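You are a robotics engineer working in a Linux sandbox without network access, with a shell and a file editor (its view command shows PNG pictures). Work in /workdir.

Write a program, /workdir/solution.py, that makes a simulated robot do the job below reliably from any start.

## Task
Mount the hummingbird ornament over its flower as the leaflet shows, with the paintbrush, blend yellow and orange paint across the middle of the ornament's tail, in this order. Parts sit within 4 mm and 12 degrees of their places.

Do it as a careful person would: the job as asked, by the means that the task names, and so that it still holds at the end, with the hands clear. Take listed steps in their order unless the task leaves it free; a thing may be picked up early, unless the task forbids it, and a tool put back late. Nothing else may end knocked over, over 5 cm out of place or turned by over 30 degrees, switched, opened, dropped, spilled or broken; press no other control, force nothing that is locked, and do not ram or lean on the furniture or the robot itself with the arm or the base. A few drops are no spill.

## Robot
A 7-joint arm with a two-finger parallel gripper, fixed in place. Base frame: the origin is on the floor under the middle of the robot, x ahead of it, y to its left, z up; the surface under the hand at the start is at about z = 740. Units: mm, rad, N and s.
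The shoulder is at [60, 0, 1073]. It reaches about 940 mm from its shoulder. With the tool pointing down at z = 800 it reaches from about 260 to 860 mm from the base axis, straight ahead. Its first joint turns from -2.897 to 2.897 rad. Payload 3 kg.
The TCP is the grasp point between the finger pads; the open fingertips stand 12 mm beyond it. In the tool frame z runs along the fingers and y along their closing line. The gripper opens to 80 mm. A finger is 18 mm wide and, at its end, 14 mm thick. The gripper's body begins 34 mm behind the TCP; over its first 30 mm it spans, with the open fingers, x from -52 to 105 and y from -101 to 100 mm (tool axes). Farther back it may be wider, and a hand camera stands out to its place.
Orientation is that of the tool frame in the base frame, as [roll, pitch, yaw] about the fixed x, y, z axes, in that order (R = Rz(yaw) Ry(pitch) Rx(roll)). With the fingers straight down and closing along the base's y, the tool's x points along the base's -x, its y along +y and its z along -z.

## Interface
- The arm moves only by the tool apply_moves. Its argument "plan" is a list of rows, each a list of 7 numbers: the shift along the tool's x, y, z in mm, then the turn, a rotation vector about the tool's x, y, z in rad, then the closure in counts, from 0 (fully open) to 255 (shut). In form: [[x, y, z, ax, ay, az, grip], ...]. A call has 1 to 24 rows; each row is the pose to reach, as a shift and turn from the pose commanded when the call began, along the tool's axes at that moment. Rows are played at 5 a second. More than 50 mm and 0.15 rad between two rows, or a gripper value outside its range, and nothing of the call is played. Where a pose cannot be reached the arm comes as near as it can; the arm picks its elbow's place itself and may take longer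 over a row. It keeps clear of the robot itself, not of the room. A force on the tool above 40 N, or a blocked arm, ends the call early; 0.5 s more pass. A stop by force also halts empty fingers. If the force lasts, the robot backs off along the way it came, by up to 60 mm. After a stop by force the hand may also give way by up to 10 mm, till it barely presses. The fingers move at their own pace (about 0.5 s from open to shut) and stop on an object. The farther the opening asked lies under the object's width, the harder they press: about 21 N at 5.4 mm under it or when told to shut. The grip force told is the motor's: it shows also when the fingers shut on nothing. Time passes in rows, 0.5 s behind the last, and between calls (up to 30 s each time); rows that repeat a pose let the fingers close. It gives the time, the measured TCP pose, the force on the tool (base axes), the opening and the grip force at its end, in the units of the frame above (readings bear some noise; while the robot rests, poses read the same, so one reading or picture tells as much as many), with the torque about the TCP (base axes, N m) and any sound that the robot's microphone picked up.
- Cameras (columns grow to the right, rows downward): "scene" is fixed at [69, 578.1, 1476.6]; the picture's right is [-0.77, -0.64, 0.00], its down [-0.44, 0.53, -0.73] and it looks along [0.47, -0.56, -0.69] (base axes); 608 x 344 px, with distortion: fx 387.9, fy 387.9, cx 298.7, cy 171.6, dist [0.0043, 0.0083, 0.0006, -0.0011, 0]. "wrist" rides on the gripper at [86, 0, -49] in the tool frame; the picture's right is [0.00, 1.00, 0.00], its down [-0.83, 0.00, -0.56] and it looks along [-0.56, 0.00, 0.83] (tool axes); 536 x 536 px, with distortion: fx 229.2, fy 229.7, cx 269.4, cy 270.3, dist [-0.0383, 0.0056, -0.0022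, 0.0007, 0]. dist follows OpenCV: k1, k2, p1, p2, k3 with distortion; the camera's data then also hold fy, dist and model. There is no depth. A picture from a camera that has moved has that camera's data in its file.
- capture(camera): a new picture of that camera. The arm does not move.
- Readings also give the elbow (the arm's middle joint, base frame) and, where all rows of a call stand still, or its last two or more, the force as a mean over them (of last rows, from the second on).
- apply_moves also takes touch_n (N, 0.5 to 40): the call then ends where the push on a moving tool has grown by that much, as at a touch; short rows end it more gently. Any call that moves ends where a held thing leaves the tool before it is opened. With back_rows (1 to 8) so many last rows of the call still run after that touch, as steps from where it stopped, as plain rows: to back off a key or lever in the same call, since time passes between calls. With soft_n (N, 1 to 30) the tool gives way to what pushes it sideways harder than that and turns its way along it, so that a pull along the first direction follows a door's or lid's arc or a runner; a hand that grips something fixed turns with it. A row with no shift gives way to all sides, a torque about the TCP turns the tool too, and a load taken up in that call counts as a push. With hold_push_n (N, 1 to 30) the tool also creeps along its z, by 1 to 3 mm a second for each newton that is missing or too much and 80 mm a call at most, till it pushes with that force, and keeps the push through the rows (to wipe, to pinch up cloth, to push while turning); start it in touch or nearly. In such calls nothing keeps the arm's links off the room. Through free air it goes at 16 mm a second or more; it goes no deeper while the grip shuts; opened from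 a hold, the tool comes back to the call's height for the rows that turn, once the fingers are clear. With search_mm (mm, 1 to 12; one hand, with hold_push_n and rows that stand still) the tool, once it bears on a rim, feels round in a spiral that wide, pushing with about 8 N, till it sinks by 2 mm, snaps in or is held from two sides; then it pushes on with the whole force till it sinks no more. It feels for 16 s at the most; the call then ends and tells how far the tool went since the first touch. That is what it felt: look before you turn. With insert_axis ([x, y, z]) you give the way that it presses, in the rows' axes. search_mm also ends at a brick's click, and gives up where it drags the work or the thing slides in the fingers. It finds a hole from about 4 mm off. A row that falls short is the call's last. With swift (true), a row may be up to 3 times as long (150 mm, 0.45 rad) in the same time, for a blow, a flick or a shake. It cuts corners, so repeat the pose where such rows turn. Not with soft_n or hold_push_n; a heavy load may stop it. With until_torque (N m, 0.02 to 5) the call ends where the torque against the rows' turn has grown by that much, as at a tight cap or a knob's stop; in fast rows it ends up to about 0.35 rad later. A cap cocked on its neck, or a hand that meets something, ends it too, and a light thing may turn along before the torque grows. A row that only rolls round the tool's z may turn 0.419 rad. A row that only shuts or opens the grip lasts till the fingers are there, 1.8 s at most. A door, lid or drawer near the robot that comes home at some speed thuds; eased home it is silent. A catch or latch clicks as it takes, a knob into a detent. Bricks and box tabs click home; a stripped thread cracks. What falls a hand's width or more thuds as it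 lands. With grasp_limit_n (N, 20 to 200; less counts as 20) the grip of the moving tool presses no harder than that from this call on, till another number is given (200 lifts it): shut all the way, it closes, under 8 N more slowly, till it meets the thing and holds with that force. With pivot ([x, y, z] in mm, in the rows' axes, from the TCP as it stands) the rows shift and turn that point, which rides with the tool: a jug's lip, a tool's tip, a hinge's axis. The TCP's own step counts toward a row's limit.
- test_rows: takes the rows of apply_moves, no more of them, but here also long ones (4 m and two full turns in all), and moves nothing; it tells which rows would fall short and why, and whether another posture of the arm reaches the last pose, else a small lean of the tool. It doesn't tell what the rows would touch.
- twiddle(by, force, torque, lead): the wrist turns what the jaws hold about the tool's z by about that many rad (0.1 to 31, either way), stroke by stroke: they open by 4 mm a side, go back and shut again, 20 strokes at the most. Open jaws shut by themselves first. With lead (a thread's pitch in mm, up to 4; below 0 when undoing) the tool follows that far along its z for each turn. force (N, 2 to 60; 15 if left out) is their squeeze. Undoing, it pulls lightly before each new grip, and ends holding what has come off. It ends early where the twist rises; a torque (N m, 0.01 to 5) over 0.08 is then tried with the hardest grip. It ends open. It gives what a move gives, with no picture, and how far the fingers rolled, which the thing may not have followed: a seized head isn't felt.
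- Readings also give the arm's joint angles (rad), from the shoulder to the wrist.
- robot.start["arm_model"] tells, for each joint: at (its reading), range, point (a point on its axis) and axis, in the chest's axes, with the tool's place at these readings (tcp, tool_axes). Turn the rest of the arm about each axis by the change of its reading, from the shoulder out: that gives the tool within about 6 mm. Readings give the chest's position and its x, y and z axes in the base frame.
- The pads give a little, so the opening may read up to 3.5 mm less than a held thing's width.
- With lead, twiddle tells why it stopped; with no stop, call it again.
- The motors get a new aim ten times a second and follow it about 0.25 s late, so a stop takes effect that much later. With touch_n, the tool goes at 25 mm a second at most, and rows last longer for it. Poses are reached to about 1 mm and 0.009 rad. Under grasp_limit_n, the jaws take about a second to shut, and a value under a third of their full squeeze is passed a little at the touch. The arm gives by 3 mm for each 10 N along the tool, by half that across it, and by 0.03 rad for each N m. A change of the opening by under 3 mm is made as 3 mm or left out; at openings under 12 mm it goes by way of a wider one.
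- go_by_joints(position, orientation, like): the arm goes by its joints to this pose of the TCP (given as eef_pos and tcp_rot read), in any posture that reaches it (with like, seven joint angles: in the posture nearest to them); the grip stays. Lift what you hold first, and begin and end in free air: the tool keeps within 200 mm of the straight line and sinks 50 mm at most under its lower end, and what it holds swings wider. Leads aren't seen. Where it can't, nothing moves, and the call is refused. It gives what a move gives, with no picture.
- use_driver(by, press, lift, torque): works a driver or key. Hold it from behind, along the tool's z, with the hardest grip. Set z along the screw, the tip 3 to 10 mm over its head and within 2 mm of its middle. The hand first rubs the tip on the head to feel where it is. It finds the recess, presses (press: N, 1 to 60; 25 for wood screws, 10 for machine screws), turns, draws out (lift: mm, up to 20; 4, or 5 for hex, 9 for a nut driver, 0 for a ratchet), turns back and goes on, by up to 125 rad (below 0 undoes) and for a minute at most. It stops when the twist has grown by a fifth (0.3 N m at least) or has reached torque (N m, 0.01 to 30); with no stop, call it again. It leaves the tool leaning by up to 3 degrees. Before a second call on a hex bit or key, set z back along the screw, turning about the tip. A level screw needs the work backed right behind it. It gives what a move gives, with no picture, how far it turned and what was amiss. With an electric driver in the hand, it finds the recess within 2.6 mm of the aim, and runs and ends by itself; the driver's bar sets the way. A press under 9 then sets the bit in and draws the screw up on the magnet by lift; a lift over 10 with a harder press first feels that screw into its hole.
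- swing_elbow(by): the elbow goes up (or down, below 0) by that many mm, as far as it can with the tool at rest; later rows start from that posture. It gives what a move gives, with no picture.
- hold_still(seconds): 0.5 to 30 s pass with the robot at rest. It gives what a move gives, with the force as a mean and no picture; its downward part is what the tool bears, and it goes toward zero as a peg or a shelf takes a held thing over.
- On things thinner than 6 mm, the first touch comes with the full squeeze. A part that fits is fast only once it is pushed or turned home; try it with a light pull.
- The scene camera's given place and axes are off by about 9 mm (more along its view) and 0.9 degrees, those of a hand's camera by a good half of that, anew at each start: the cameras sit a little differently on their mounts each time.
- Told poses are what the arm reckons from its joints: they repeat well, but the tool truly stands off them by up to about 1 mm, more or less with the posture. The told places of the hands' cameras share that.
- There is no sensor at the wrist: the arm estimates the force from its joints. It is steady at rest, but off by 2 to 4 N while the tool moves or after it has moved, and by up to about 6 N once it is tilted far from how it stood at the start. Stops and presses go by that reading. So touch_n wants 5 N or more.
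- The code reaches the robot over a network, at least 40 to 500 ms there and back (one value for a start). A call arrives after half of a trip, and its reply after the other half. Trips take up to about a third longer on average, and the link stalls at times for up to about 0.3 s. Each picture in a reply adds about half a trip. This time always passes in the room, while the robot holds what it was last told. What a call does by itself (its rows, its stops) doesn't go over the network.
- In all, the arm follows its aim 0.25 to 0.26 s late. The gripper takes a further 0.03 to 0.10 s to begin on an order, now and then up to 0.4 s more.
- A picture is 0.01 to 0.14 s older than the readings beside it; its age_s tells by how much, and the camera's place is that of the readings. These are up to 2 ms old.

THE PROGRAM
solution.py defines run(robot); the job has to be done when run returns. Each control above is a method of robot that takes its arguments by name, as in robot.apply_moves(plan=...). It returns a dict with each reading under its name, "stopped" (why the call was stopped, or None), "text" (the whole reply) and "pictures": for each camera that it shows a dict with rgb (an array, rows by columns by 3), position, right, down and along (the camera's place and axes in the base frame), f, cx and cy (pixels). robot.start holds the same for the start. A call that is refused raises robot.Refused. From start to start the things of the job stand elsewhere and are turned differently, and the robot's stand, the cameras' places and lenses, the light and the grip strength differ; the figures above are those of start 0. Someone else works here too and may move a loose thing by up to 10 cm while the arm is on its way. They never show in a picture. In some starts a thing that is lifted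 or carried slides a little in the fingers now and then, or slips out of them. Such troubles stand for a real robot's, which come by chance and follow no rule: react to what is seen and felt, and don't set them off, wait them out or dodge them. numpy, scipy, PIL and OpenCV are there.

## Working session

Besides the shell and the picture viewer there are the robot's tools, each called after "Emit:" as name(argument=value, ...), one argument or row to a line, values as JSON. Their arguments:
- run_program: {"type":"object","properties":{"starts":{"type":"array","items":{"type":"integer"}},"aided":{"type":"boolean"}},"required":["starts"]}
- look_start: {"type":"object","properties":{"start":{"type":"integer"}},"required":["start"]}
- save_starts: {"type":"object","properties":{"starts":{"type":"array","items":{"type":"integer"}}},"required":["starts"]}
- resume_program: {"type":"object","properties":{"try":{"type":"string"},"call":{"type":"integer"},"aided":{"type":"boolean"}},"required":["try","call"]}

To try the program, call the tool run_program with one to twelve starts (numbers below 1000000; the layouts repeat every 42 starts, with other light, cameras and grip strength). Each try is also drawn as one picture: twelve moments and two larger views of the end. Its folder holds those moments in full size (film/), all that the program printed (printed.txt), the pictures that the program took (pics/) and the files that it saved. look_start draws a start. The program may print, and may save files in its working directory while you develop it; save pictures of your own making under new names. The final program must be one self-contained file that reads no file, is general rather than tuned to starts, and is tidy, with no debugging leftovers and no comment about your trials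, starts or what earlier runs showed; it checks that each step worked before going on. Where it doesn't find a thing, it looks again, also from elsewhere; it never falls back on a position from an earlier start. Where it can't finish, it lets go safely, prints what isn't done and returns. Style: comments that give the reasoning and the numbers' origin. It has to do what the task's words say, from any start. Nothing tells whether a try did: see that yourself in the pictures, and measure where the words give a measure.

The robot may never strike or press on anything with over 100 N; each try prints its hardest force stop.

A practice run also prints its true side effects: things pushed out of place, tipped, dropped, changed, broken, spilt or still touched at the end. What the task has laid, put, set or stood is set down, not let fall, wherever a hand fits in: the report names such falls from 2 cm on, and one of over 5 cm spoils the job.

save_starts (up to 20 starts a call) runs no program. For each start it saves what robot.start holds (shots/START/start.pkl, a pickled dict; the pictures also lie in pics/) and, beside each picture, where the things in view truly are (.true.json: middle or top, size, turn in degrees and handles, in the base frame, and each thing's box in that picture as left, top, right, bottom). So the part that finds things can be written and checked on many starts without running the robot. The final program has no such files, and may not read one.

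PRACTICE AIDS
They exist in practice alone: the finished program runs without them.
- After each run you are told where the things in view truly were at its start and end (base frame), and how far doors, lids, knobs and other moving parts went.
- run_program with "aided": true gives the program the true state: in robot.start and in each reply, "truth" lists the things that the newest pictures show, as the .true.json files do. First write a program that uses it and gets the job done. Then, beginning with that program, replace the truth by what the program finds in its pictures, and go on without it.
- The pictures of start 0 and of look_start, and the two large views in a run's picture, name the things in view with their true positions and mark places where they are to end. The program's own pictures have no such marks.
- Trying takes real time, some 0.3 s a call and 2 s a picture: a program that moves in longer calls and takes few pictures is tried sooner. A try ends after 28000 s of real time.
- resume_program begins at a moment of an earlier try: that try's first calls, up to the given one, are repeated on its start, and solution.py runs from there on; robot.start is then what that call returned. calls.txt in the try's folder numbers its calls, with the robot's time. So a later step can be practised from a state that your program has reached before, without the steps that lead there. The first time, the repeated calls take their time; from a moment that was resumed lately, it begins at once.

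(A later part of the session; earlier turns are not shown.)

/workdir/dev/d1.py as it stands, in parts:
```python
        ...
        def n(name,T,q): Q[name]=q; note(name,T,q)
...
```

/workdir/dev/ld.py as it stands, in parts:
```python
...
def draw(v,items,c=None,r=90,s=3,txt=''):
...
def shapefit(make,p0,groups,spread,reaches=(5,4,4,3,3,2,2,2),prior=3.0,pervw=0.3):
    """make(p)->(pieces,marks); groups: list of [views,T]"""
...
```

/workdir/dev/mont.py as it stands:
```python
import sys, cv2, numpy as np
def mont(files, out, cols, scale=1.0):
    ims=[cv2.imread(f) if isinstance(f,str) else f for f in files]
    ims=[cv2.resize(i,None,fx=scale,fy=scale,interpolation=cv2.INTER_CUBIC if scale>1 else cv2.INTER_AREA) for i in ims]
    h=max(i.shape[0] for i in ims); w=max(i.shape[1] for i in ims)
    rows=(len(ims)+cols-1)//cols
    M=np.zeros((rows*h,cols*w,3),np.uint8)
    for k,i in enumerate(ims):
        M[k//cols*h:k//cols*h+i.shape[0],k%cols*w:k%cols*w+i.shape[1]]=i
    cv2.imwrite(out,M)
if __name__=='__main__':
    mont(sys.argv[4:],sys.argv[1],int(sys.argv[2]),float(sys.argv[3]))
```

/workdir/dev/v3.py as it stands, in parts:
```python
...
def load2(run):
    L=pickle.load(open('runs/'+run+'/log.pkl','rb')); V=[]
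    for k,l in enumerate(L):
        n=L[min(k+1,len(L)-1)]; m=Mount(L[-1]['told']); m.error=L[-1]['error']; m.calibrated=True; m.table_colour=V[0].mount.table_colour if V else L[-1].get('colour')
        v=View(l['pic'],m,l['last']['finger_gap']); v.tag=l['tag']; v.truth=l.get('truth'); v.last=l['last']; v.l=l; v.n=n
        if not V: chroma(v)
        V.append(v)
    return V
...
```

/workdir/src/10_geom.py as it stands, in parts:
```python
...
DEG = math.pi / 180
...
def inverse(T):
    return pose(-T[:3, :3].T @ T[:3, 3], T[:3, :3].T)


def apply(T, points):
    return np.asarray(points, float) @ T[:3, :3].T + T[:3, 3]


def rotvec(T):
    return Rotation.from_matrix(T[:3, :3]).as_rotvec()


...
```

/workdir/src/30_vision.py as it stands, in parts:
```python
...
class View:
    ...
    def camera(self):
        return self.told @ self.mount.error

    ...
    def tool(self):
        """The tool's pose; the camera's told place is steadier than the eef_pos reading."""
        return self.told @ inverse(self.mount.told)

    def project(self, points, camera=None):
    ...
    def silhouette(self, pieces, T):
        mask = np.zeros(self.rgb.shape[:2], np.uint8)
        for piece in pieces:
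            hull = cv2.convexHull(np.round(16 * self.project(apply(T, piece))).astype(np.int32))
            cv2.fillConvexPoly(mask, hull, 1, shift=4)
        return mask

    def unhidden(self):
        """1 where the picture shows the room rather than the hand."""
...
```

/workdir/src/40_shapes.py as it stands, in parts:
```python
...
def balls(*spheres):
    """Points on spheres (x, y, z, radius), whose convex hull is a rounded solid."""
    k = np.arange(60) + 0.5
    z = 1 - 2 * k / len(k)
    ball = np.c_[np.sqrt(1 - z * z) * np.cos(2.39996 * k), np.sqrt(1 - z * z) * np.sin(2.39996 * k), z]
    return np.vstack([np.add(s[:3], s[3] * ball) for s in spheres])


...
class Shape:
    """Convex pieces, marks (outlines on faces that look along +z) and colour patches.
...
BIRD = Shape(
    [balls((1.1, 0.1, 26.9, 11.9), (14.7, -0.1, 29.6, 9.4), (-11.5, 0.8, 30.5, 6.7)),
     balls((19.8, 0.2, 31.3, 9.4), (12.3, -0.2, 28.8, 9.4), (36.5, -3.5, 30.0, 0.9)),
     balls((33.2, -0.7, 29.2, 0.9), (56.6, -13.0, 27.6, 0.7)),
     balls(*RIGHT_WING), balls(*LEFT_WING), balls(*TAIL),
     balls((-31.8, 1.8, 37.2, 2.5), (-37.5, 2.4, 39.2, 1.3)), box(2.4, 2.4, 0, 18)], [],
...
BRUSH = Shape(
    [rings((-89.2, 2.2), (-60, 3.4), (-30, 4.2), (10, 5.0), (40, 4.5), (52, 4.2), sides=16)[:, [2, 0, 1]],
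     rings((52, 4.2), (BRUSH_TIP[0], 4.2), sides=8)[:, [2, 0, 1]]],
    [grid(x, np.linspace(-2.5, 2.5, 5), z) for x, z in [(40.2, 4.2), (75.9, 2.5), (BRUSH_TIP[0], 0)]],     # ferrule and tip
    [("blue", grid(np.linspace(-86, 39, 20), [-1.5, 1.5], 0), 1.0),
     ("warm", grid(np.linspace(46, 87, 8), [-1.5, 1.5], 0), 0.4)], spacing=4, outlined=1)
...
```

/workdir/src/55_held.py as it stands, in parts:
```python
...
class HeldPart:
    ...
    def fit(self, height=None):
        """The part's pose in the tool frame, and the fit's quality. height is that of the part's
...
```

View /workdir/dev/b.png

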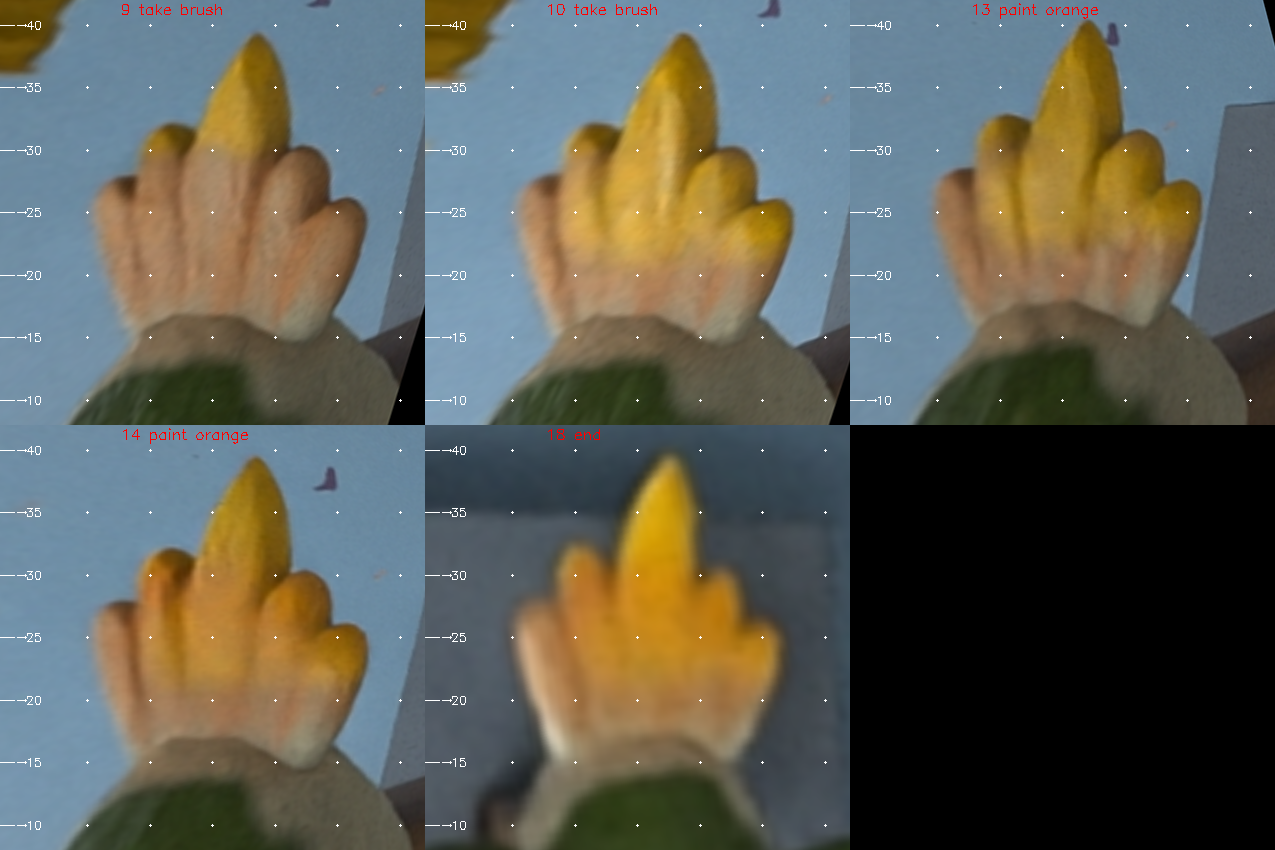

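View /workdir/dev/a.png

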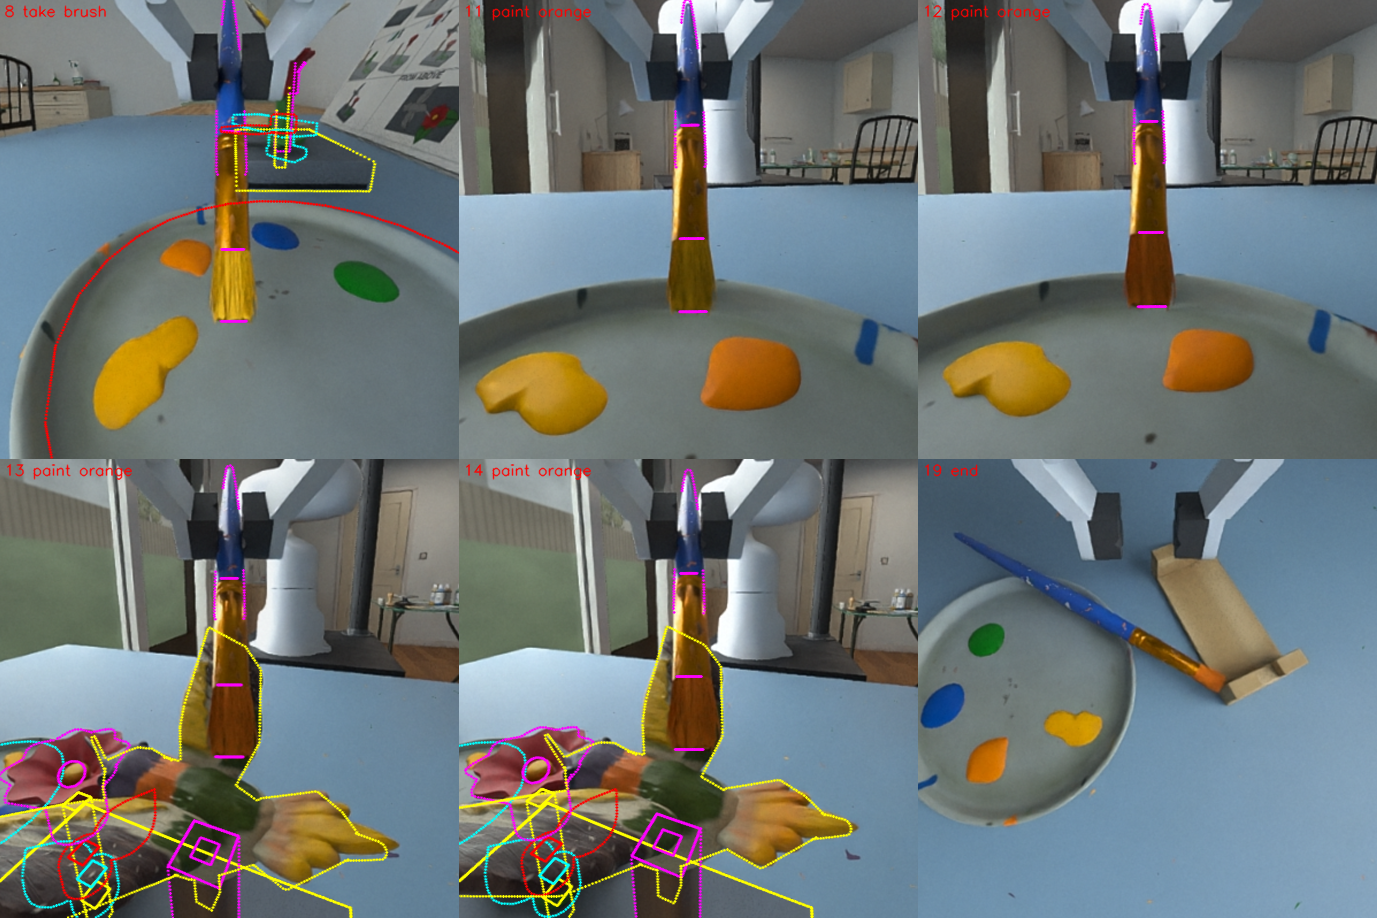

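```bash
cd /workdir && sed -n 60,80p dev/ld.py; cat > dev/f9.py <<'E'
__name__='x'
exec(open('/workdir/dev/v3.py').read())
A=load2('018_start0'); B=load2('017_start0'); C=load2('013_start0')
def zt(x): return 36.3-(x+25)*math.tan(18*DEG)-2
F=[[(-17,-5.5,1.8),(-25,-7.7,2.0)],[(-18,-3,1.8),(-29.5,-4,2.1)],[(-18,1.5,2),(-31,1.8,3.2),(-37.5,2.6,1.2)],[(-18,5,1.8),(-27.7,6.8,2.2)],[(-17,6.5,1.8),(-23.5,9.1,2.3)]]
p0=np.array([(x,y,zt(x),r) for f in F for x,y,r in f]).ravel()
fixed=[BIRD.pieces[k] for k in (0,1,2,3,4,7)]
def make(p):
    p=p.reshape(-1,4); out=[];i=0
    for f in F: out.append(balls(*p[i:i+len(f)])); i+=len(f)
    return fixed+out,[]
for v in [A[9],A[10],A[13],A[14],B[19],B[24],B[25],C[26]]:
    v.unhidden()[cv2.dilate(v.silhouette(BRUSH.pieces,v.tool@v.n['grip']),np.ones((19,19),np.uint8))>0]=0
T0=B[2].l['poses']['bird']
groups=[[[B[0],B[1],B[19],A[9]],T0],[[A[10],A[13]],T0],[[A[14],A[18]],A[18].l['poses']['bird']],[[C[0],C[1]],C[2].l['poses']['bird']],[[B[24],B[25]],T0]]
r=shapefit(make,p0,groups,(1,1,1,0.03,0.03,0.05),prior=1.0,pervw=0.8)
p,Ts=r[0],r[1]
print(p.reshape(-1,4).round(1).tolist()); 
for T in Ts: print((inverse(T0)@T)[:3,3],rotvec(inverse(T0)@T)/DEG)
S=Shape(make(p)[0],spacing=6); ims=[]
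for (vs,_),T in zip(groups,Ts):
    for v in vs:
        T2,s=fit([v],S,T,(0.4,0.4,0.4,0.003,0.003,0.003),T,(),(3,2,2)); d=np.linalg.norm(v.camera[:3,3]-apply(T,(-24,0,36)))
        ims.append(draw(v,[(S,T2)],c=v.project(apply(T,(-24,0,36))),r=int(4600/d),s=d*0.038,txt=f'{s:.2f}'))
ims=[cv2.resize(i,(350,350)) for i in ims]
mont(ims,'dev/a.png',4,1)
E
python3 dev/f9.py
```

```text
        for g in range(len(groups)): Ts[g]=Ts[g]@twist(d[NP+6*g:])
        E+=d[NP+6*len(groups):].reshape(-1,3); R=np.concatenate(R)
    print('resid',round(np.median(abs(R)),2),round((abs(R)<1).mean(),2),'p',np.round(p,1).tolist())
    sh=Shape(*make(p)); return p,sh,Ts,[(v,shift(*E[k])@Ts[g]) for k,(v,g) in enumerate(allv)]
resid 0.54 0.75 p [-17.0, -6.9, 31.9, 1.3, -25.9, -8.8, 33.1, 1.9, -18.1, -3.9, 32.2, 1.5, -30.8, -5.4, 35.4, 1.4, -19.3, 3.1, 32.1, 4.9, -30.9, 1.1, 36.5, 3.4, -38.0, 1.8, 39.0, 1.1, -18.7, 5.5, 32.9, 3.4, -28.2, 6.1, 34.8, 1.8, -18.1, 6.3, 32.3, 2.3, -23.3, 8.0, 34.7, 2.8]
[[-17.0, -6.9, 31.9, 1.3], [-25.9, -8.8, 33.1, 1.9], [-18.1, -3.9, 32.2, 1.5], [-30.8, -5.4, 35.4, 1.4], [-19.3, 3.1, 32.1, 4.9], [-30.9, 1.1, 36.5, 3.4], [-38.0, 1.8, 39.0, 1.1], [-18.7, 5.5, 32.9, 3.4], [-28.2, 6.1, 34.8, 1.8], [-18.1, 6.3, 32.3, 2.3], [-23.3, 8.0, 34.7, 2.8]]Traceback (most recent call last):
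  File "/workdir/dev/f9.py", line 19, in <module>
    for T in Ts: print((inverse(T0)@T)[:3,3],rotvec(inverse(T0)@T)/DEG)
             ^^
TypeError: 'Shape' object is not iterable
```

View /workdir/dev/a.png

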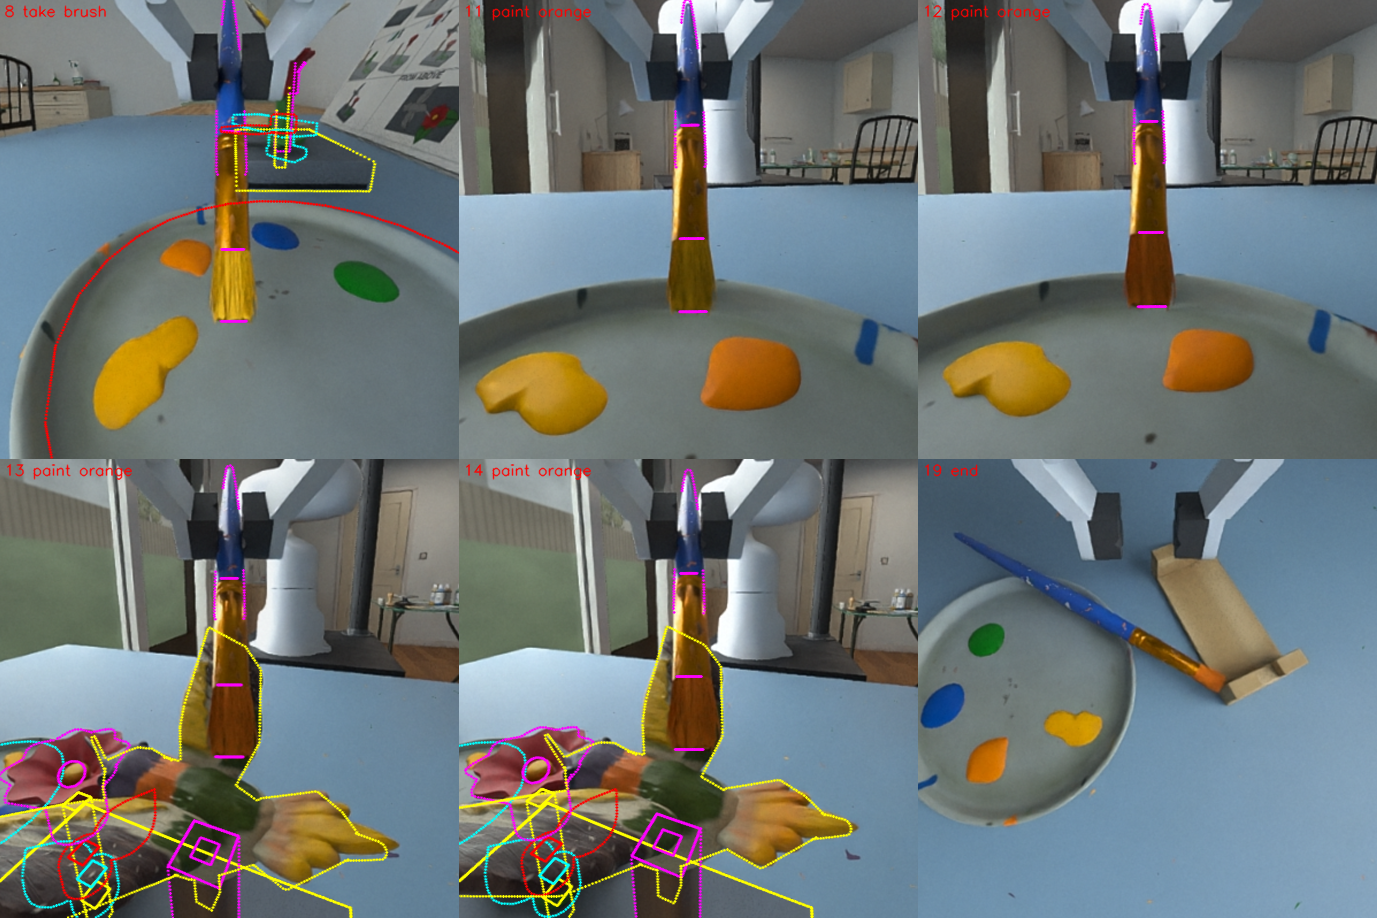

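```bash
cd /workdir && sed -i 's/^p,Ts=r\[0\],r\[1\]/p,Ts=r[0],r[2]/' dev/f9.py && python3 dev/f9.py
```

```text
resid 0.54 0.75 p [-17.0, -6.9, 31.9, 1.3, -25.9, -8.8, 33.1, 1.9, -18.1, -3.9, 32.2, 1.5, -30.8, -5.4, 35.4, 1.4, -19.3, 3.1, 32.1, 4.9, -30.9, 1.1, 36.5, 3.4, -38.0, 1.8, 39.0, 1.1, -18.7, 5.5, 32.9, 3.4, -28.2, 6.1, 34.8, 1.8, -18.1, 6.3, 32.3, 2.3, -23.3, 8.0, 34.7, 2.8]
[[-17.0, -6.9, 31.9, 1.3], [-25.9, -8.8, 33.1, 1.9], [-18.1, -3.9, 32.2, 1.5], [-30.8, -5.4, 35.4, 1.4], [-19.3, 3.1, 32.1, 4.9], [-30.9, 1.1, 36.5, 3.4], [-38.0, 1.8, 39.0, 1.1], [-18.7, 5.5, 32.9, 3.4], [-28.2, 6.1, 34.8, 1.8], [-18.1, 6.3, 32.3, 2.3], [-23.3, 8.0, 34.7, 2.8]]
[ 0.47  0.54 -0.05] [ 0.7  -0.4  -0.43]
[ 1.39 -0.52 -0.13] [ 0.04 -1.78  0.73]
[ 0.22  0.69 -0.71] [ 0.88 -0.54  1.68]
[-0.43  0.15 -0.12] [ 0.48 -0.77  0.97]
[0.83 0.32 0.34] [ 0.75 -0.87  0.39]
```

View /workdir/dev/a.png

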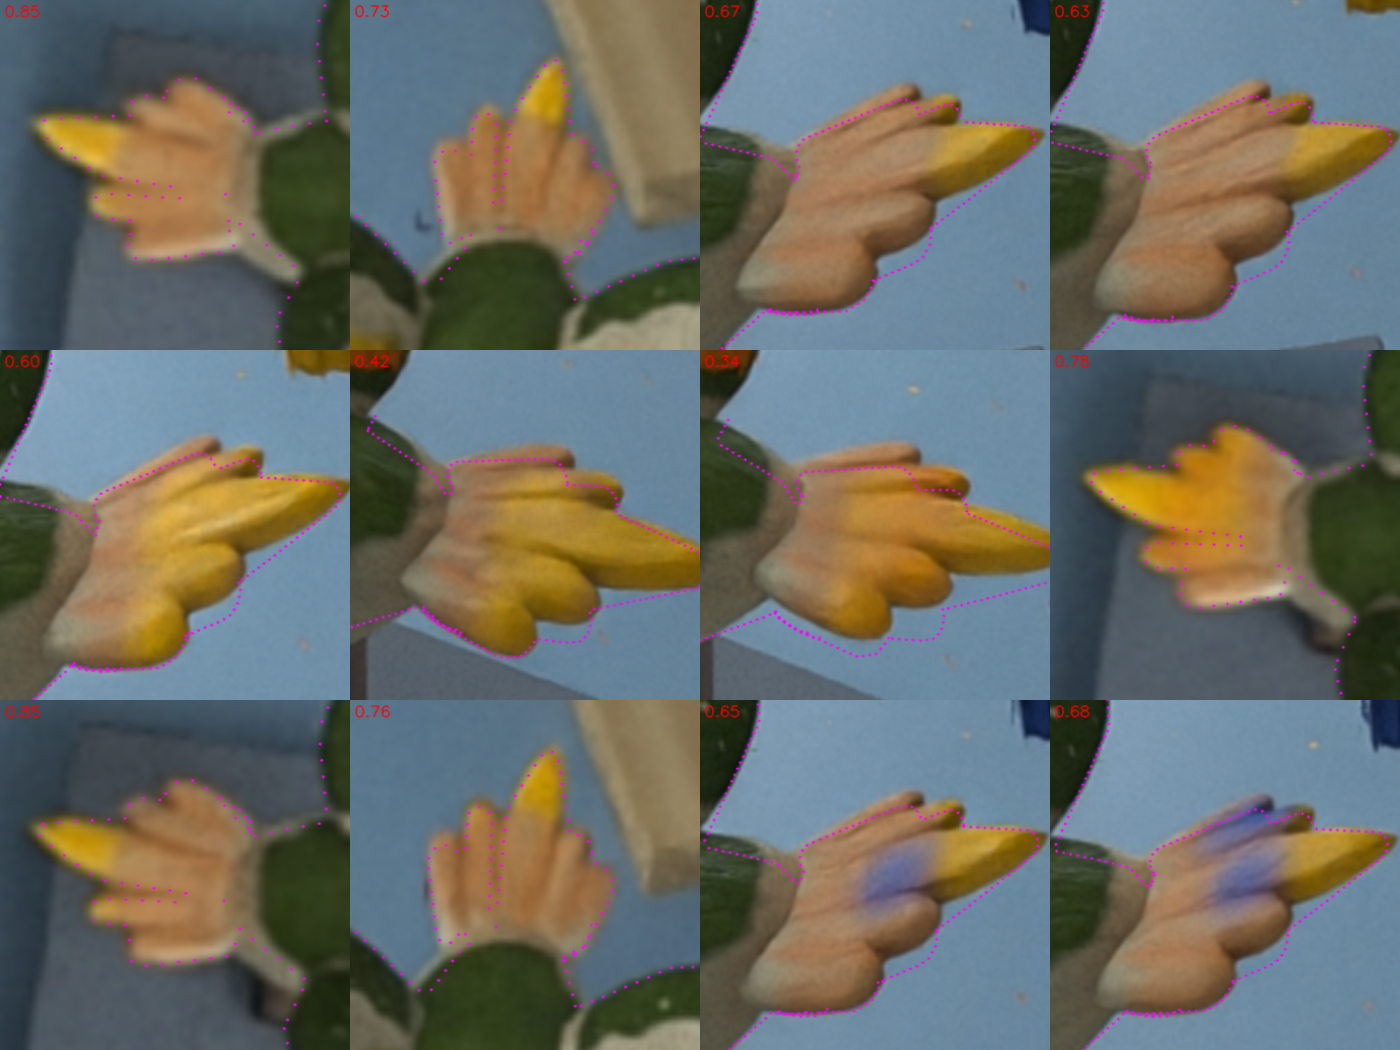

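```bash
cd /workdir; wc -l src/*.py dev/trace.py; cat build.sh; cat src/85_paint.py; cat src/90_run.py
```

```text
   169 src/10_geom.py
   110 src/20_room.py
   253 src/30_vision.py
   184 src/40_shapes.py
    47 src/45_stances.py
   212 src/50_colour.py
   106 src/55_held.py
    85 src/60_arm.py
   125 src/70_scene.py
   137 src/72_grasps.py
   306 src/75_job.py
   203 src/80_mount.py
   161 src/85_paint.py
    15 src/90_run.py
    59 dev/trace.py
  2172 total
#!/bin/sh
# build.sh [final]
cd /workdir
if [ "$1" = final ]; then cat src/[1-9]*.py > solution.py; else cat src/[1-9]*.py dev/trace.py $1 > solution.py; fi
python3 -c "import ast;ast.parse(open('solution.py').read())"


# ---------------------------------------------------------------------------------------------
# Painting. A stroke takes 1 to 2 N, less than the arm can feel. But at that force the brush
# pivots between the pads, so it is pressed past the surface by more than any error, square to
# its length: its tip then stays put, and cannot press any harder.
# ---------------------------------------------------------------------------------------------

# A face has z as its normal. That of the tail lies in its middle, with x towards the body.
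TAIL_FACE = shift(-24, 0.5, 36) @ turn(18 * DEG * Y)
DISH_FLOOR = 2.4
BRISTLES, BRISTLE_RADIUS = BRUSH_TIP - 4.7 * X, 3.5     # they touch things like a ball of this size
PRESS = 4.0     # 2.5 mm are taken up by the give of pads and bird; the rest covers the errors
# The tail is 20 mm wide and a stroke 7 mm, with soft edges. The strokes lie side by side and
# follow the feathers, since strokes from side to side would twist the bird on its peg. Yellow
# leads at the tip's end and orange at the body's; in between the two are mixed.
STROKES = {"yellow": [[(-4 + 0.025 * y * y, y), (2, y)] for y in (0, -3.5, 3.5, -7, 7)],
           "orange": [[(-1.5, y), (4, y)] for y in (-2.2, 2.2, -6.6, 6.6)]}
# How each paint changes what it covers, as weights of redness and blueness.
TINTS = {"yellow": (0, -1), "orange": (1, 0)}


def tint(view, colour, points):
    return sample(np.tensordot(TINTS[colour], chroma(view)[:2], 1).astype(np.float32), view.project(points))


class Painter(Assembler):
    def __init__(self, robot):
        super().__init__(robot)
        self.brush_home = None
        self.unpainted = {colour: list(strokes) for colour, strokes in STROKES.items()}

    def brush_at(self, face, attitude, point=(0, 0), depth=0.0):
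        """The tool's pose with the bristles on a point of a face, or pressed deeper."""
        return (pose(apply(face, (*point, BRISTLE_RADIUS))) @ attitude @ shift(*-BRISTLES - depth * Z)
                @ inverse(self.grip))

    def hover_over(self, face):
        """Takes the brush to above a face, slanted to it by about 40 degrees; returns its attitude."""
        room, present, options = self.room(), posture(self.arm.pose), []
        for yaw, pitch in itertools.product(YAWS, (25, 35, 45, 55)):
            attitude = yaw @ turn(pitch * DEG * Y)
            T = shift(z=15) @ self.brush_at(face, attitude)
            spare = room(T)
            if spare > 8:
                slant = angle_between(attitude[:3, 0], face[:3, 2]) - 90 * DEG
                way = 0.0 if present is None else np.abs(posture(T)[0] - present[0]).max()
                options.append((strain(T) + 3 * abs(slant - 40 * DEG) + 0.1 * way + 4 / spare, attitude))
        for cost, attitude in sorted(options, key=lambda option: option[0]):
            goal = shift(z=40) @ self.brush_at(face, attitude)
            if cost < 10 and find_route(self.arm.pose, goal, room):
                self.go(goal)
                return attitude
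        raise Setback("the brush cannot get there")

    def guide(self, stops):
        """Moves through (pose, step) pairs, and backs off from anything that is felt."""
        way, last = [], self.arm.pose
        for T, step in stops:
            way, last = way + line(last, T, step), T
        if not self.arm.play(way, touch_n=10):
            self.arm.slide(shift(z=20) @ self.arm.pose, 4)
            raise Setback("the brush met something")

    def peek(self, face, attitude):
        """A picture from just above a face and to one side, where the brush does not hide it."""
        T = shift(z=16) @ self.brush_at(face, attitude)
        self.guide([(T, 5), (max((T @ shift(y=side) for side in (15, -15)), key=self.room()), 5)])
        view = self.look()
        self.check_grip(view)
        return view

    def stroke(self, face, attitude, ends, depth):
        """One stroke between two points of a face. The brush is drawn, since pushed it would jam."""
        start, end = sorted(ends, key=lambda point: -apply(face, (*point, 0)) @ attitude[:3, 0])
        self.guide([(self.brush_at(face, attitude, point, down), step) for point, down, step in [
            (start, -8, 5), (start, depth, 1.5), (end, depth, 1.5), (end, -8, 3)]])

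    def dip(self, colour):
        """Draws the brush through the middle of a puddle, till its bristles show that colour."""
        face = self.scene.poses["dish"] @ shift(*PAINTS[colour], DISH_FLOOR)
        attitude = self.hover_over(face)
        view = self.peek(face, attitude)
        around = grid(range(-18, 19, 2), range(-18, 19, 2), 1)
        seen = Evidence([self.look_aside(view)]).at(colour, apply(face, around))
        print("    puddle", seen.sum(), np.average(around, 0, seen + 1e-9))
        if seen.sum() < 30:     # of some 70 points that a puddle covers
            self.find("dish")
            raise Setback(f"the {colour} paint was not where it had been")
        middle, along = np.average(around, 0, seen)[:2], unit((attitude[:3, 0] @ face[:3, :3])[:2])
        for extra in (0, 1.5, 3):
            self.stroke(face, attitude, [middle + 2 * along, middle - 2 * along], PRESS + extra)
            view = self.peek(face, attitude)
            bristles = apply(view.tool @ self.grip, grid(range(79, 87), [-2, 0, 2], 1))
            print("    bristles", [sample(c, view.project(bristles)).mean().round(2) for c in chroma(view)], sample(colour_map(view, colour), view.project(bristles)).mean())
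            if sample(colour_map(view, colour), view.project(bristles)).mean() > 0.4:
                return
        raise Setback(f"the brush does not take up the {colour} paint")

    def sight_tail(self, view):
        """The bird may sit up to 12 degrees askew, which moves its tail by 5 mm."""
        T, support = self.sight("bird", [view], self.seat_pose("bird"), (0.8, 0.8, 1, 0.03, 0.03, 0.12),
                                np.outer([0.08, 0.16], np.eye(6)[5]))
        if support < 0.5:
            self.confirm("bird")
            raise Setback("the bird was not where it had been")
        self.scene.poses["bird"] = T
        return T @ TAIL_FACE

    def paint(self, colour):
        """Makes the strokes that are still wanting, and keeps those that left no paint."""
        if self.held is None:
            self.find("dish")
            self.fetch("brush", self.brush_use)
        self.dip(colour)
        face = self.scene.poses["bird"] @ TAIL_FACE
        attitude = self.hover_over(face)
        before = self.peek(face, attitude)
        face, strokes = self.sight_tail(before), self.unpainted[colour]
        for k, ends in enumerate(strokes):
            # The brush stays pivoted, so each stroke goes a little deeper.
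            self.stroke(face, attitude, ends, PRESS + 0.4 * k)
        after = self.peek(face, attitude)
        faces = {before: face, after: self.sight_tail(after)}

        def gain(ends):
            points = np.c_[np.linspace(*ends, 8), np.zeros(8)]
            old, new = (np.median(tint(view, colour, apply(T, points))) for view, T in faces.items())
            print("    gain", ends, round(old, 2), round(new, 2))
            return new - old

        self.unpainted[colour] = [ends for ends in strokes if gain(ends) < 0.0]

    def brush_use(self, grasp):
        """It has to go back to where it first lay."""
        if self.brush_home is None:
            return 0.0
        return min(cost for cost, _ in self.brush_places(grasp))

    def brush_places(self, grasp):
        """Poses at or near the brush's own place, with the cost of letting go there."""
        points = self.scene.cloud("brush")
        for x, y, z, yaw in itertools.product((0, -15, 15), (0, -15, 15), (0, 4, 8, 12), (0, -12, 12)):
            T = shift(z=z) @ self.brush_home @ shift(x, y) @ turn(yaw * DEG * Z)
            yield math.hypot(x, y, yaw) / 8 + z / 5 + pose_cost(T @ grasp.tool, grasp, points, 0.5), T

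    def take(self, name, grasp):
        T = self.scene.poses[name]
        super().take(name, grasp)
        if name == "brush" and self.brush_home is None:
            self.brush_home = T

    def put_brush_back(self):
        if self.held is None:
            self.fetch("brush", self.brush_use)
        cost, T = min(self.brush_places(self.present_grasp()), key=lambda option: option[0])
        if cost == math.inf:
            self.lay_aside(self.brush_use)
            raise Setback("the brush cannot be put back as it is held")
        self.put_down(T)
        self.find("brush")


def run(robot):
    job = Assembler(robot)
    job.get_bearings()
    for _ in range(24):
        missing = [name for name in SEATS if name not in job.scene.mounted]
        if not missing:
            break
        try:
            job.mount(missing[0])
        except Setback as why:
            print("SETBACK", why)
            job.take_stock()
    job.look_at(job.scene.middle("plinth") + 60 * Z, 200, 50)
```

```bash
cd /workdir; cat src/75_job.py
```

```text
# ---------------------------------------------------------------------------------------------
# Looking for things
# ---------------------------------------------------------------------------------------------

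class Finder:
    def __init__(self, robot):
        self.arm = Arm(robot)
        self.scene = Scene(robot.start["pictures"]["scene"]["position"])
        self.held = self.grasp = self.grip = None       # grip: the held thing's pose in the tool frame
        self.lost_at = {}

    def room(self):
        points, gap = self.scene.cloud(), self.arm.gap
        load = (SHAPES[self.held], self.grip) if self.held else None
        return lambda T: clearance(T, gap, points, load)

    def go(self, T):
        self.arm.go(T, self.room())

    def load(self, view):
        return [(SHAPES[self.held], view.tool @ self.grip)] if self.held else []

    def look(self):
        view = self.arm.look()
        if view.mount.calibrated:
            self.scene.watch(view, self.load(view))
        return view

    def look_aside(self, view):
        """Blanks the held thing out of a view that is to be searched for others."""
        for shape, T in self.load(view):
            view.unhidden()[cv2.dilate(view.silhouette(shape.pieces, T), np.ones((9, 9), np.uint8)) > 0] = 0
        return view

    def look_at(self, target, distance=170, tilt=10, side=0):
        """A picture from as near to the given distance and angles (degrees) as the arm gets."""
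        outward, options = heading(target - SHOULDER), []
        for a, t, extra in itertools.product(range(-180, 180, 15), range(0, 80, 10), (0, 40, 90, 160)):
            T = self.arm.aimed_at(target, distance + extra, outward + a * DEG, t * DEG)
            options.append((abs(wrap((a - side) * DEG)) + abs(t - tilt) / 40 + extra / 80 + strain(T), T))
        room = self.room()
        for cost, T in sorted(options, key=lambda option: option[0]):
            if cost < 10 and room(T) > 22 and find_route(self.arm.pose, T, room):
                self.go(T)
                return self.look_aside(self.look())
        raise Setback("no place to look from")

    def overview(self):
        """Pictures of the whole table, taken from high above all things."""
        azimuth = heading(self.arm.pose[:3, 3] - SHOULDER)
        first = apply(shift(SHOULDER[0], 0, TABLE) @ turn(azimuth * Z), 470 * X)
        self.go(self.arm.aimed_at(first, 480, azimuth, 10 * DEG))
        views, visited = [self.look_aside(self.arm.look())], [first]
        while True:
            targets = [target for target in survey_targets(Evidence(views))
                       if np.linalg.norm(visited - target[0], axis=1).min() > 60]
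            if not targets:
                return views
            place, azimuth, tilt = min(targets, key=lambda t: np.linalg.norm(t[0] - visited[-1]))
            visited.append(place)
            T = self.arm.aimed_at(place, 420, azimuth, tilt)
            if self.room()(T) > 30:
                self.go(T)
                views.append(self.look_aside(self.arm.look()))

    def get_bearings(self):
        """Charts the table, calibrates the hand camera on the plinth, and charts it again."""
        scene, views = self.scene, self.overview()
        scene.chart(views)
        for name in ("leaflet", "plinth"):
            if name not in scene.poses:
                raise Setback(f"the {name} is not to be seen")
        scene.add_wall()
        close = [self.look_at(scene.middle("plinth") + 10 * Z, *angles) for angles in [
            (220, 20, -60), (150, 10, -90), (150, 45, 0), (150, 10, 90), (160, 40, 60)]]
        T = scene.poses["plinth"]
        wide = [view for view in views
                if sample(view.unhidden(), view.project(apply(T, PLINTH.corners))).min() > 0.9]
        # From far to near, since the camera's error shifts the nearest pictures most.
        T, _ = calibrate(wide + close[:1], PLINTH, T)
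        T, support = calibrate(wide + close, PLINTH, T)
        if support < 0.7:
            self.arm.mount.error = np.eye(4)
            raise Setback("the hand camera could not be calibrated")
        self.arm.mount.calibrated = True
        scene.chart(views + close)
        scene.note("plinth", T)

    def find(self, name):
        """Gets a thing's pose from close pictures: at its last place, then all over the table."""
        scene, shape = self.scene, SHAPES[name]
        near = scene.middle(name) if name in scene.poses else self.lost_at.pop(name, None)
        for _ in range(3):
            views = []
            for tilt, side in [] if near is None else [(15, 0), (40, 60), (40, -60)]:
                views.append(self.look_at(near, 175, tilt, side))
                T, quality = self.refit(name, views)
                # A leaf on its back looks much like one the right way up, so both are tried.
                if quality < 0.8 or shape is LEAF:
                    T, quality = max((T, quality), scene.seek(name, views, near, 200), key=lambda e: e[1])
                if quality > GOOD:
                    near = apply(T, shape.middle)
                    # Height and tilt have to be triangulated.
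                    if len(views) == 3 or (quality > 0.8 and (len(views) == 2 or name in ALWAYS_FLAT)):
                        scene.note(name, T)
                        return
            T, quality = scene.seek(name, self.overview())
            near = apply(T, shape.middle) if quality > GOOD - 0.15 else None
        raise Setback(f"the {name} is not to be found")

    @staticmethod
    def stands(name, T):
        return name in ALWAYS_FLAT or (name not in ("bird", "brush") and upright(T) and T[2, 3] < TABLE + 7)

    def refit(self, name, views):
        """Refines a known pose; one view cannot tell height and tilt, so it leaves them."""
        T = self.scene.poses.get(name)
        if T is None:
            return None, 0.0
        freedom = FLAT if len(views) == 1 or self.stands(name, T) else FREE
        return settle(Evidence(views, self.scene.known(name)), SHAPES[name], T, freedom, views)


# ---------------------------------------------------------------------------------------------
# Taking and putting down. A use is a function that gives the cost of a grasp for the step that
# follows the taking; inf where that grasp will not do.
# ---------------------------------------------------------------------------------------------

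class Handler(Finder):
    def fetch(self, name, use):
        """Takes a thing in a way that suits the use. Where it lies so that no such grasp is to be
        had, it is first put down nearer, or nearer to upright."""
        for _ in range(5):
            self.find(name)
            options = self.grasp_options(name)
            best, choice = 10, None
            for cost, grasp in options:
                if grasp.cost < MOVING_ONLY and cost < best and (total := cost + use(grasp)) < best:
                    best, choice = total, grasp
            if choice is not None:
                return self.take(name, choice)
            if options:
                self.move(name, options, use)
            else:
                self.make_room(name)
        raise Setback(f"the {name} cannot be held as it has to be")

    def grasp_options(self, name, *ignored):
        """The grasps that can be had of a thing as it lies, (cost, grasp), the cheapest first."""
        T, shape, points = self.scene.poses[name], SHAPES[name], self.scene.cloud(name, *ignored)
        options = [(grasp.cost + pose_cost(T @ entry(grasp), grasp, points), grasp)
                   for grasp in grasps_of(shape) + skew_grasps_of(shape)]
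        return sorted((option for option in options if option[0] < math.inf), key=lambda option: option[0])

    def move(self, name, options, use):
        grasp, T = self.plan_resting(name, options, use)
        self.take(name, grasp)
        self.put_down(T)

    def make_room(self, name):
        """Moves away another of the loose parts, if that is what keeps the hand from a thing."""
        for other in SEATS:
            if other in self.scene.poses and other not in self.scene.mounted + [name] and self.grasp_options(name, other):
                self.find(other)
                return self.move(other, self.grasp_options(other), lambda grasp: 0.0)
        raise Setback(f"the hand cannot get at the {name}")

    def free_places(self, name, count=3):
        """Clear places on the table where the arm is nimble, the nearest to the plinth first."""
        scene = self.scene
        places = grid(range(-700, 701, 25), range(-700, 701, 25), TABLE)
        radius = np.linalg.norm((places - SHOULDER)[:, :2], axis=1)
        keep = (np.abs(radius - 520) < 140) & scene.on_table(places, 110) & (np.abs(np.arctan2(
            places[:, 1], places[:, 0])) < 110 * DEG)
        places, radius = places[keep], radius[keep]
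        room = KDTree(scene.cloud(name)[:, :2]).query(places[:, :2])[0] - SHAPES[name].radius
        costs = (np.linalg.norm(places - scene.poses["plinth"][:3, 3], axis=1) / 5 + np.abs(radius - 520) / 3
                 - np.minimum(room, 110) + 1000 * (room < 20))
        chosen = []
        for _ in range(count):
            chosen.append(places[costs.argmin()])
            costs[np.linalg.norm(places - chosen[-1], axis=1) < 100] = math.inf
        return chosen

    def plan_resting(self, name, options, use):
        """Picks one of the options (cost, grasp), and a pose on the table to put the thing in.
        Best is one from which it can be taken for the use; else it should end nearer upright."""
        shape, points, places = SHAPES[name], self.scene.cloud(name), self.free_places(name)
        useful = [grasp for grasp in grasps_of(shape) if grasp.cost < 1 and use(grasp) < 10]
        plans = []
        for stance in stances_of(shape):
            holds = list(itertools.islice((option for option in options
                                           if fits_over_table(stance.pose @ option[1].tool, option[1])), 12))
            if holds:
                onward = [grasp for grasp in useful if fits_over_table(stance.rest @ grasp.tool, grasp)]
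                cost = 0.3 * stance.fall + (0 if onward else 16 - 10 * stance.rest[2, 2])
                foreseen = onward[::1 + len(onward) // 12] if stance.fall < 0.1 else []
                plans.append((cost, stance.pose, holds, foreseen))
        best, choice = math.inf, None
        for least, start, holds, onward in sorted(plans, key=lambda plan: plan[0]):
            for place, yaw in itertools.product(places, YAWS[::3]):
                if least + holds[0][0] + 0.8 >= best:
                    break
                T = shift(*place[:2]) @ yaw @ start
                cost, grasp = min(((least + cost + pose_cost(T @ grasp.tool, grasp, points), grasp)
                                   for cost, grasp in holds), key=lambda option: option[0])
                if onward and cost < best:
                    cost += min([5] + [pose_cost(T @ other.tool, other, points) for other in onward])
                if cost < best:
                    best, choice = cost, (grasp, T)
        if choice is None:
            raise Setback(f"no way to move the {name}")
        return choice

    def take(self, name, grasp):
        arm, scene = self.arm, self.scene
        planned = scene.poses[name]
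        arm.set_gap(grasp.opening)
        self.go(planned @ entry(grasp) @ shift(z=-APPROACH))
        view = self.look()
        T, quality = self.refit(name, [view])
        distance, angle = difference(T, planned)
        if quality < GOOD - 0.1 or distance > 8 or angle > 12 * DEG:
            raise Setback(f"the {name} is not where it was")
        scene.note(name, T)
        goal = scene.poses[name] @ entry(grasp)
        way = line(view.tool, goal @ shift(z=-30), 8) + line(goal @ shift(z=-30), goal, 3)
        arm.play(way, view.tool, touch_n=8)
        if difference(arm.pose, goal)[0] > 3:
            arm.slide(arm.pose @ shift(z=-30))
            raise Setback(f"the fingers met something on their way to the {name}")
        # Closing centres the part between the pads and lines it up with them; the rest of the
        # arm's error stays in the grip.
        error = inverse(goal) @ arm.look().tool
        arm.set_gap(0, grasp_limit_n=GRIP_FORCE)
        self.grip = inverse(grasp.tool @ shift(error[0, 3], 0, error[2, 3]) @ turn(rotvec(error)[1] * Y))
        self.held, self.grasp = name, grasp
        del scene.poses[name]
        if not max(grasp.width - 5, EMPTY) < arm.gap < grasp.width + 3.5:
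            self.let_go()
            raise Setback(f"the fingers did not close on the {name}")
        self.lift(20)

    def lift(self, guided):
        """Straight up: slowly over the length that a seat may guide it, then till it is clear."""
        start, room = self.arm.pose, self.room()
        top = next((h for h in range(int(guided) + 20, 100, 10) if room(shift(z=h) @ start) > 10), guided + 20)
        slow_end = shift(z=guided) @ start
        if not self.arm.play(line(start, slow_end, 3) + line(slow_end, shift(z=top) @ start, 8)):
            raise Setback(f"the {self.held} did not come up")

    def check_grip(self, view, height=None):
        """Sees how the held thing sits in the fingers now."""
        if self.arm.gap < EMPTY:
            raise Setback(f"the {self.held} has slipped out")
        kind = HeldBrush if self.held == "brush" else HeldPart
        grip, quality = kind(view, SHAPES[self.held], self.grip, self.scene.known()).fit(height)
        if quality < 0.45:
            raise Regrip(f"the {self.held} is not as it should be in the fingers")
        self.grip = grip

    def put_down(self, T):
        """Lowers the held thing into a pose till it touches, and lets go."""
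        arm = self.arm
        self.go(shift(z=30) @ T @ inverse(self.grip))
        view = self.look()
        try:
            self.check_grip(view)
        except Regrip:
            pass        # however it sits, the touch ends the way down
        goal = T @ inverse(self.grip)
        if height_of(HAND_BOXES, goal) < 2:
            goal = shift(z=-30) @ view.tool
        # The way ends 3 mm low, or where the fingertips would meet the table.
        low = shift(z=-min(3.0, height_of(finger_boxes(self.grasp.opening), goal) - 0.5)) @ goal
        over = shift(z=12) @ low
        arm.play(line(view.tool, over, 4) + line(over, low, 1), view.tool, touch_n=5.5)
        self.let_go()

    def lay_aside(self, use):
        name = self.held
        self.put_down(self.plan_resting(name, [(0.0, self.present_grasp())], use)[1])

    def present_grasp(self):
        return self.grasp._replace(tool=inverse(self.grip))

    def let_go(self):
        """Opens the fingers and draws the hand back along them."""
        arm = self.arm
        self.scene.note(self.held, arm.pose @ self.grip)
        self.held = None
        arm.set_gap(self.grasp.opening)
        start = arm.pose
        arm.play(line(start, start @ shift(z=-20), 4) + line(start @ shift(z=-20), start @ shift(z=-APPROACH), 9),
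                 touch_n=12)

    def take_stock(self):
        """After a setback: if the fingers are empty, the thing lies somewhere below them."""
        self.arm.wait()
        if self.held and self.arm.gap < EMPTY:
            self.lost_at[self.held] = np.r_[(self.arm.pose @ self.grip)[:2, 3], TABLE]
            self.held = None
        if self.room()(self.arm.pose) < 10:
            self.arm.slide(shift(z=25) @ self.arm.pose, 4, touch_n=10)
```

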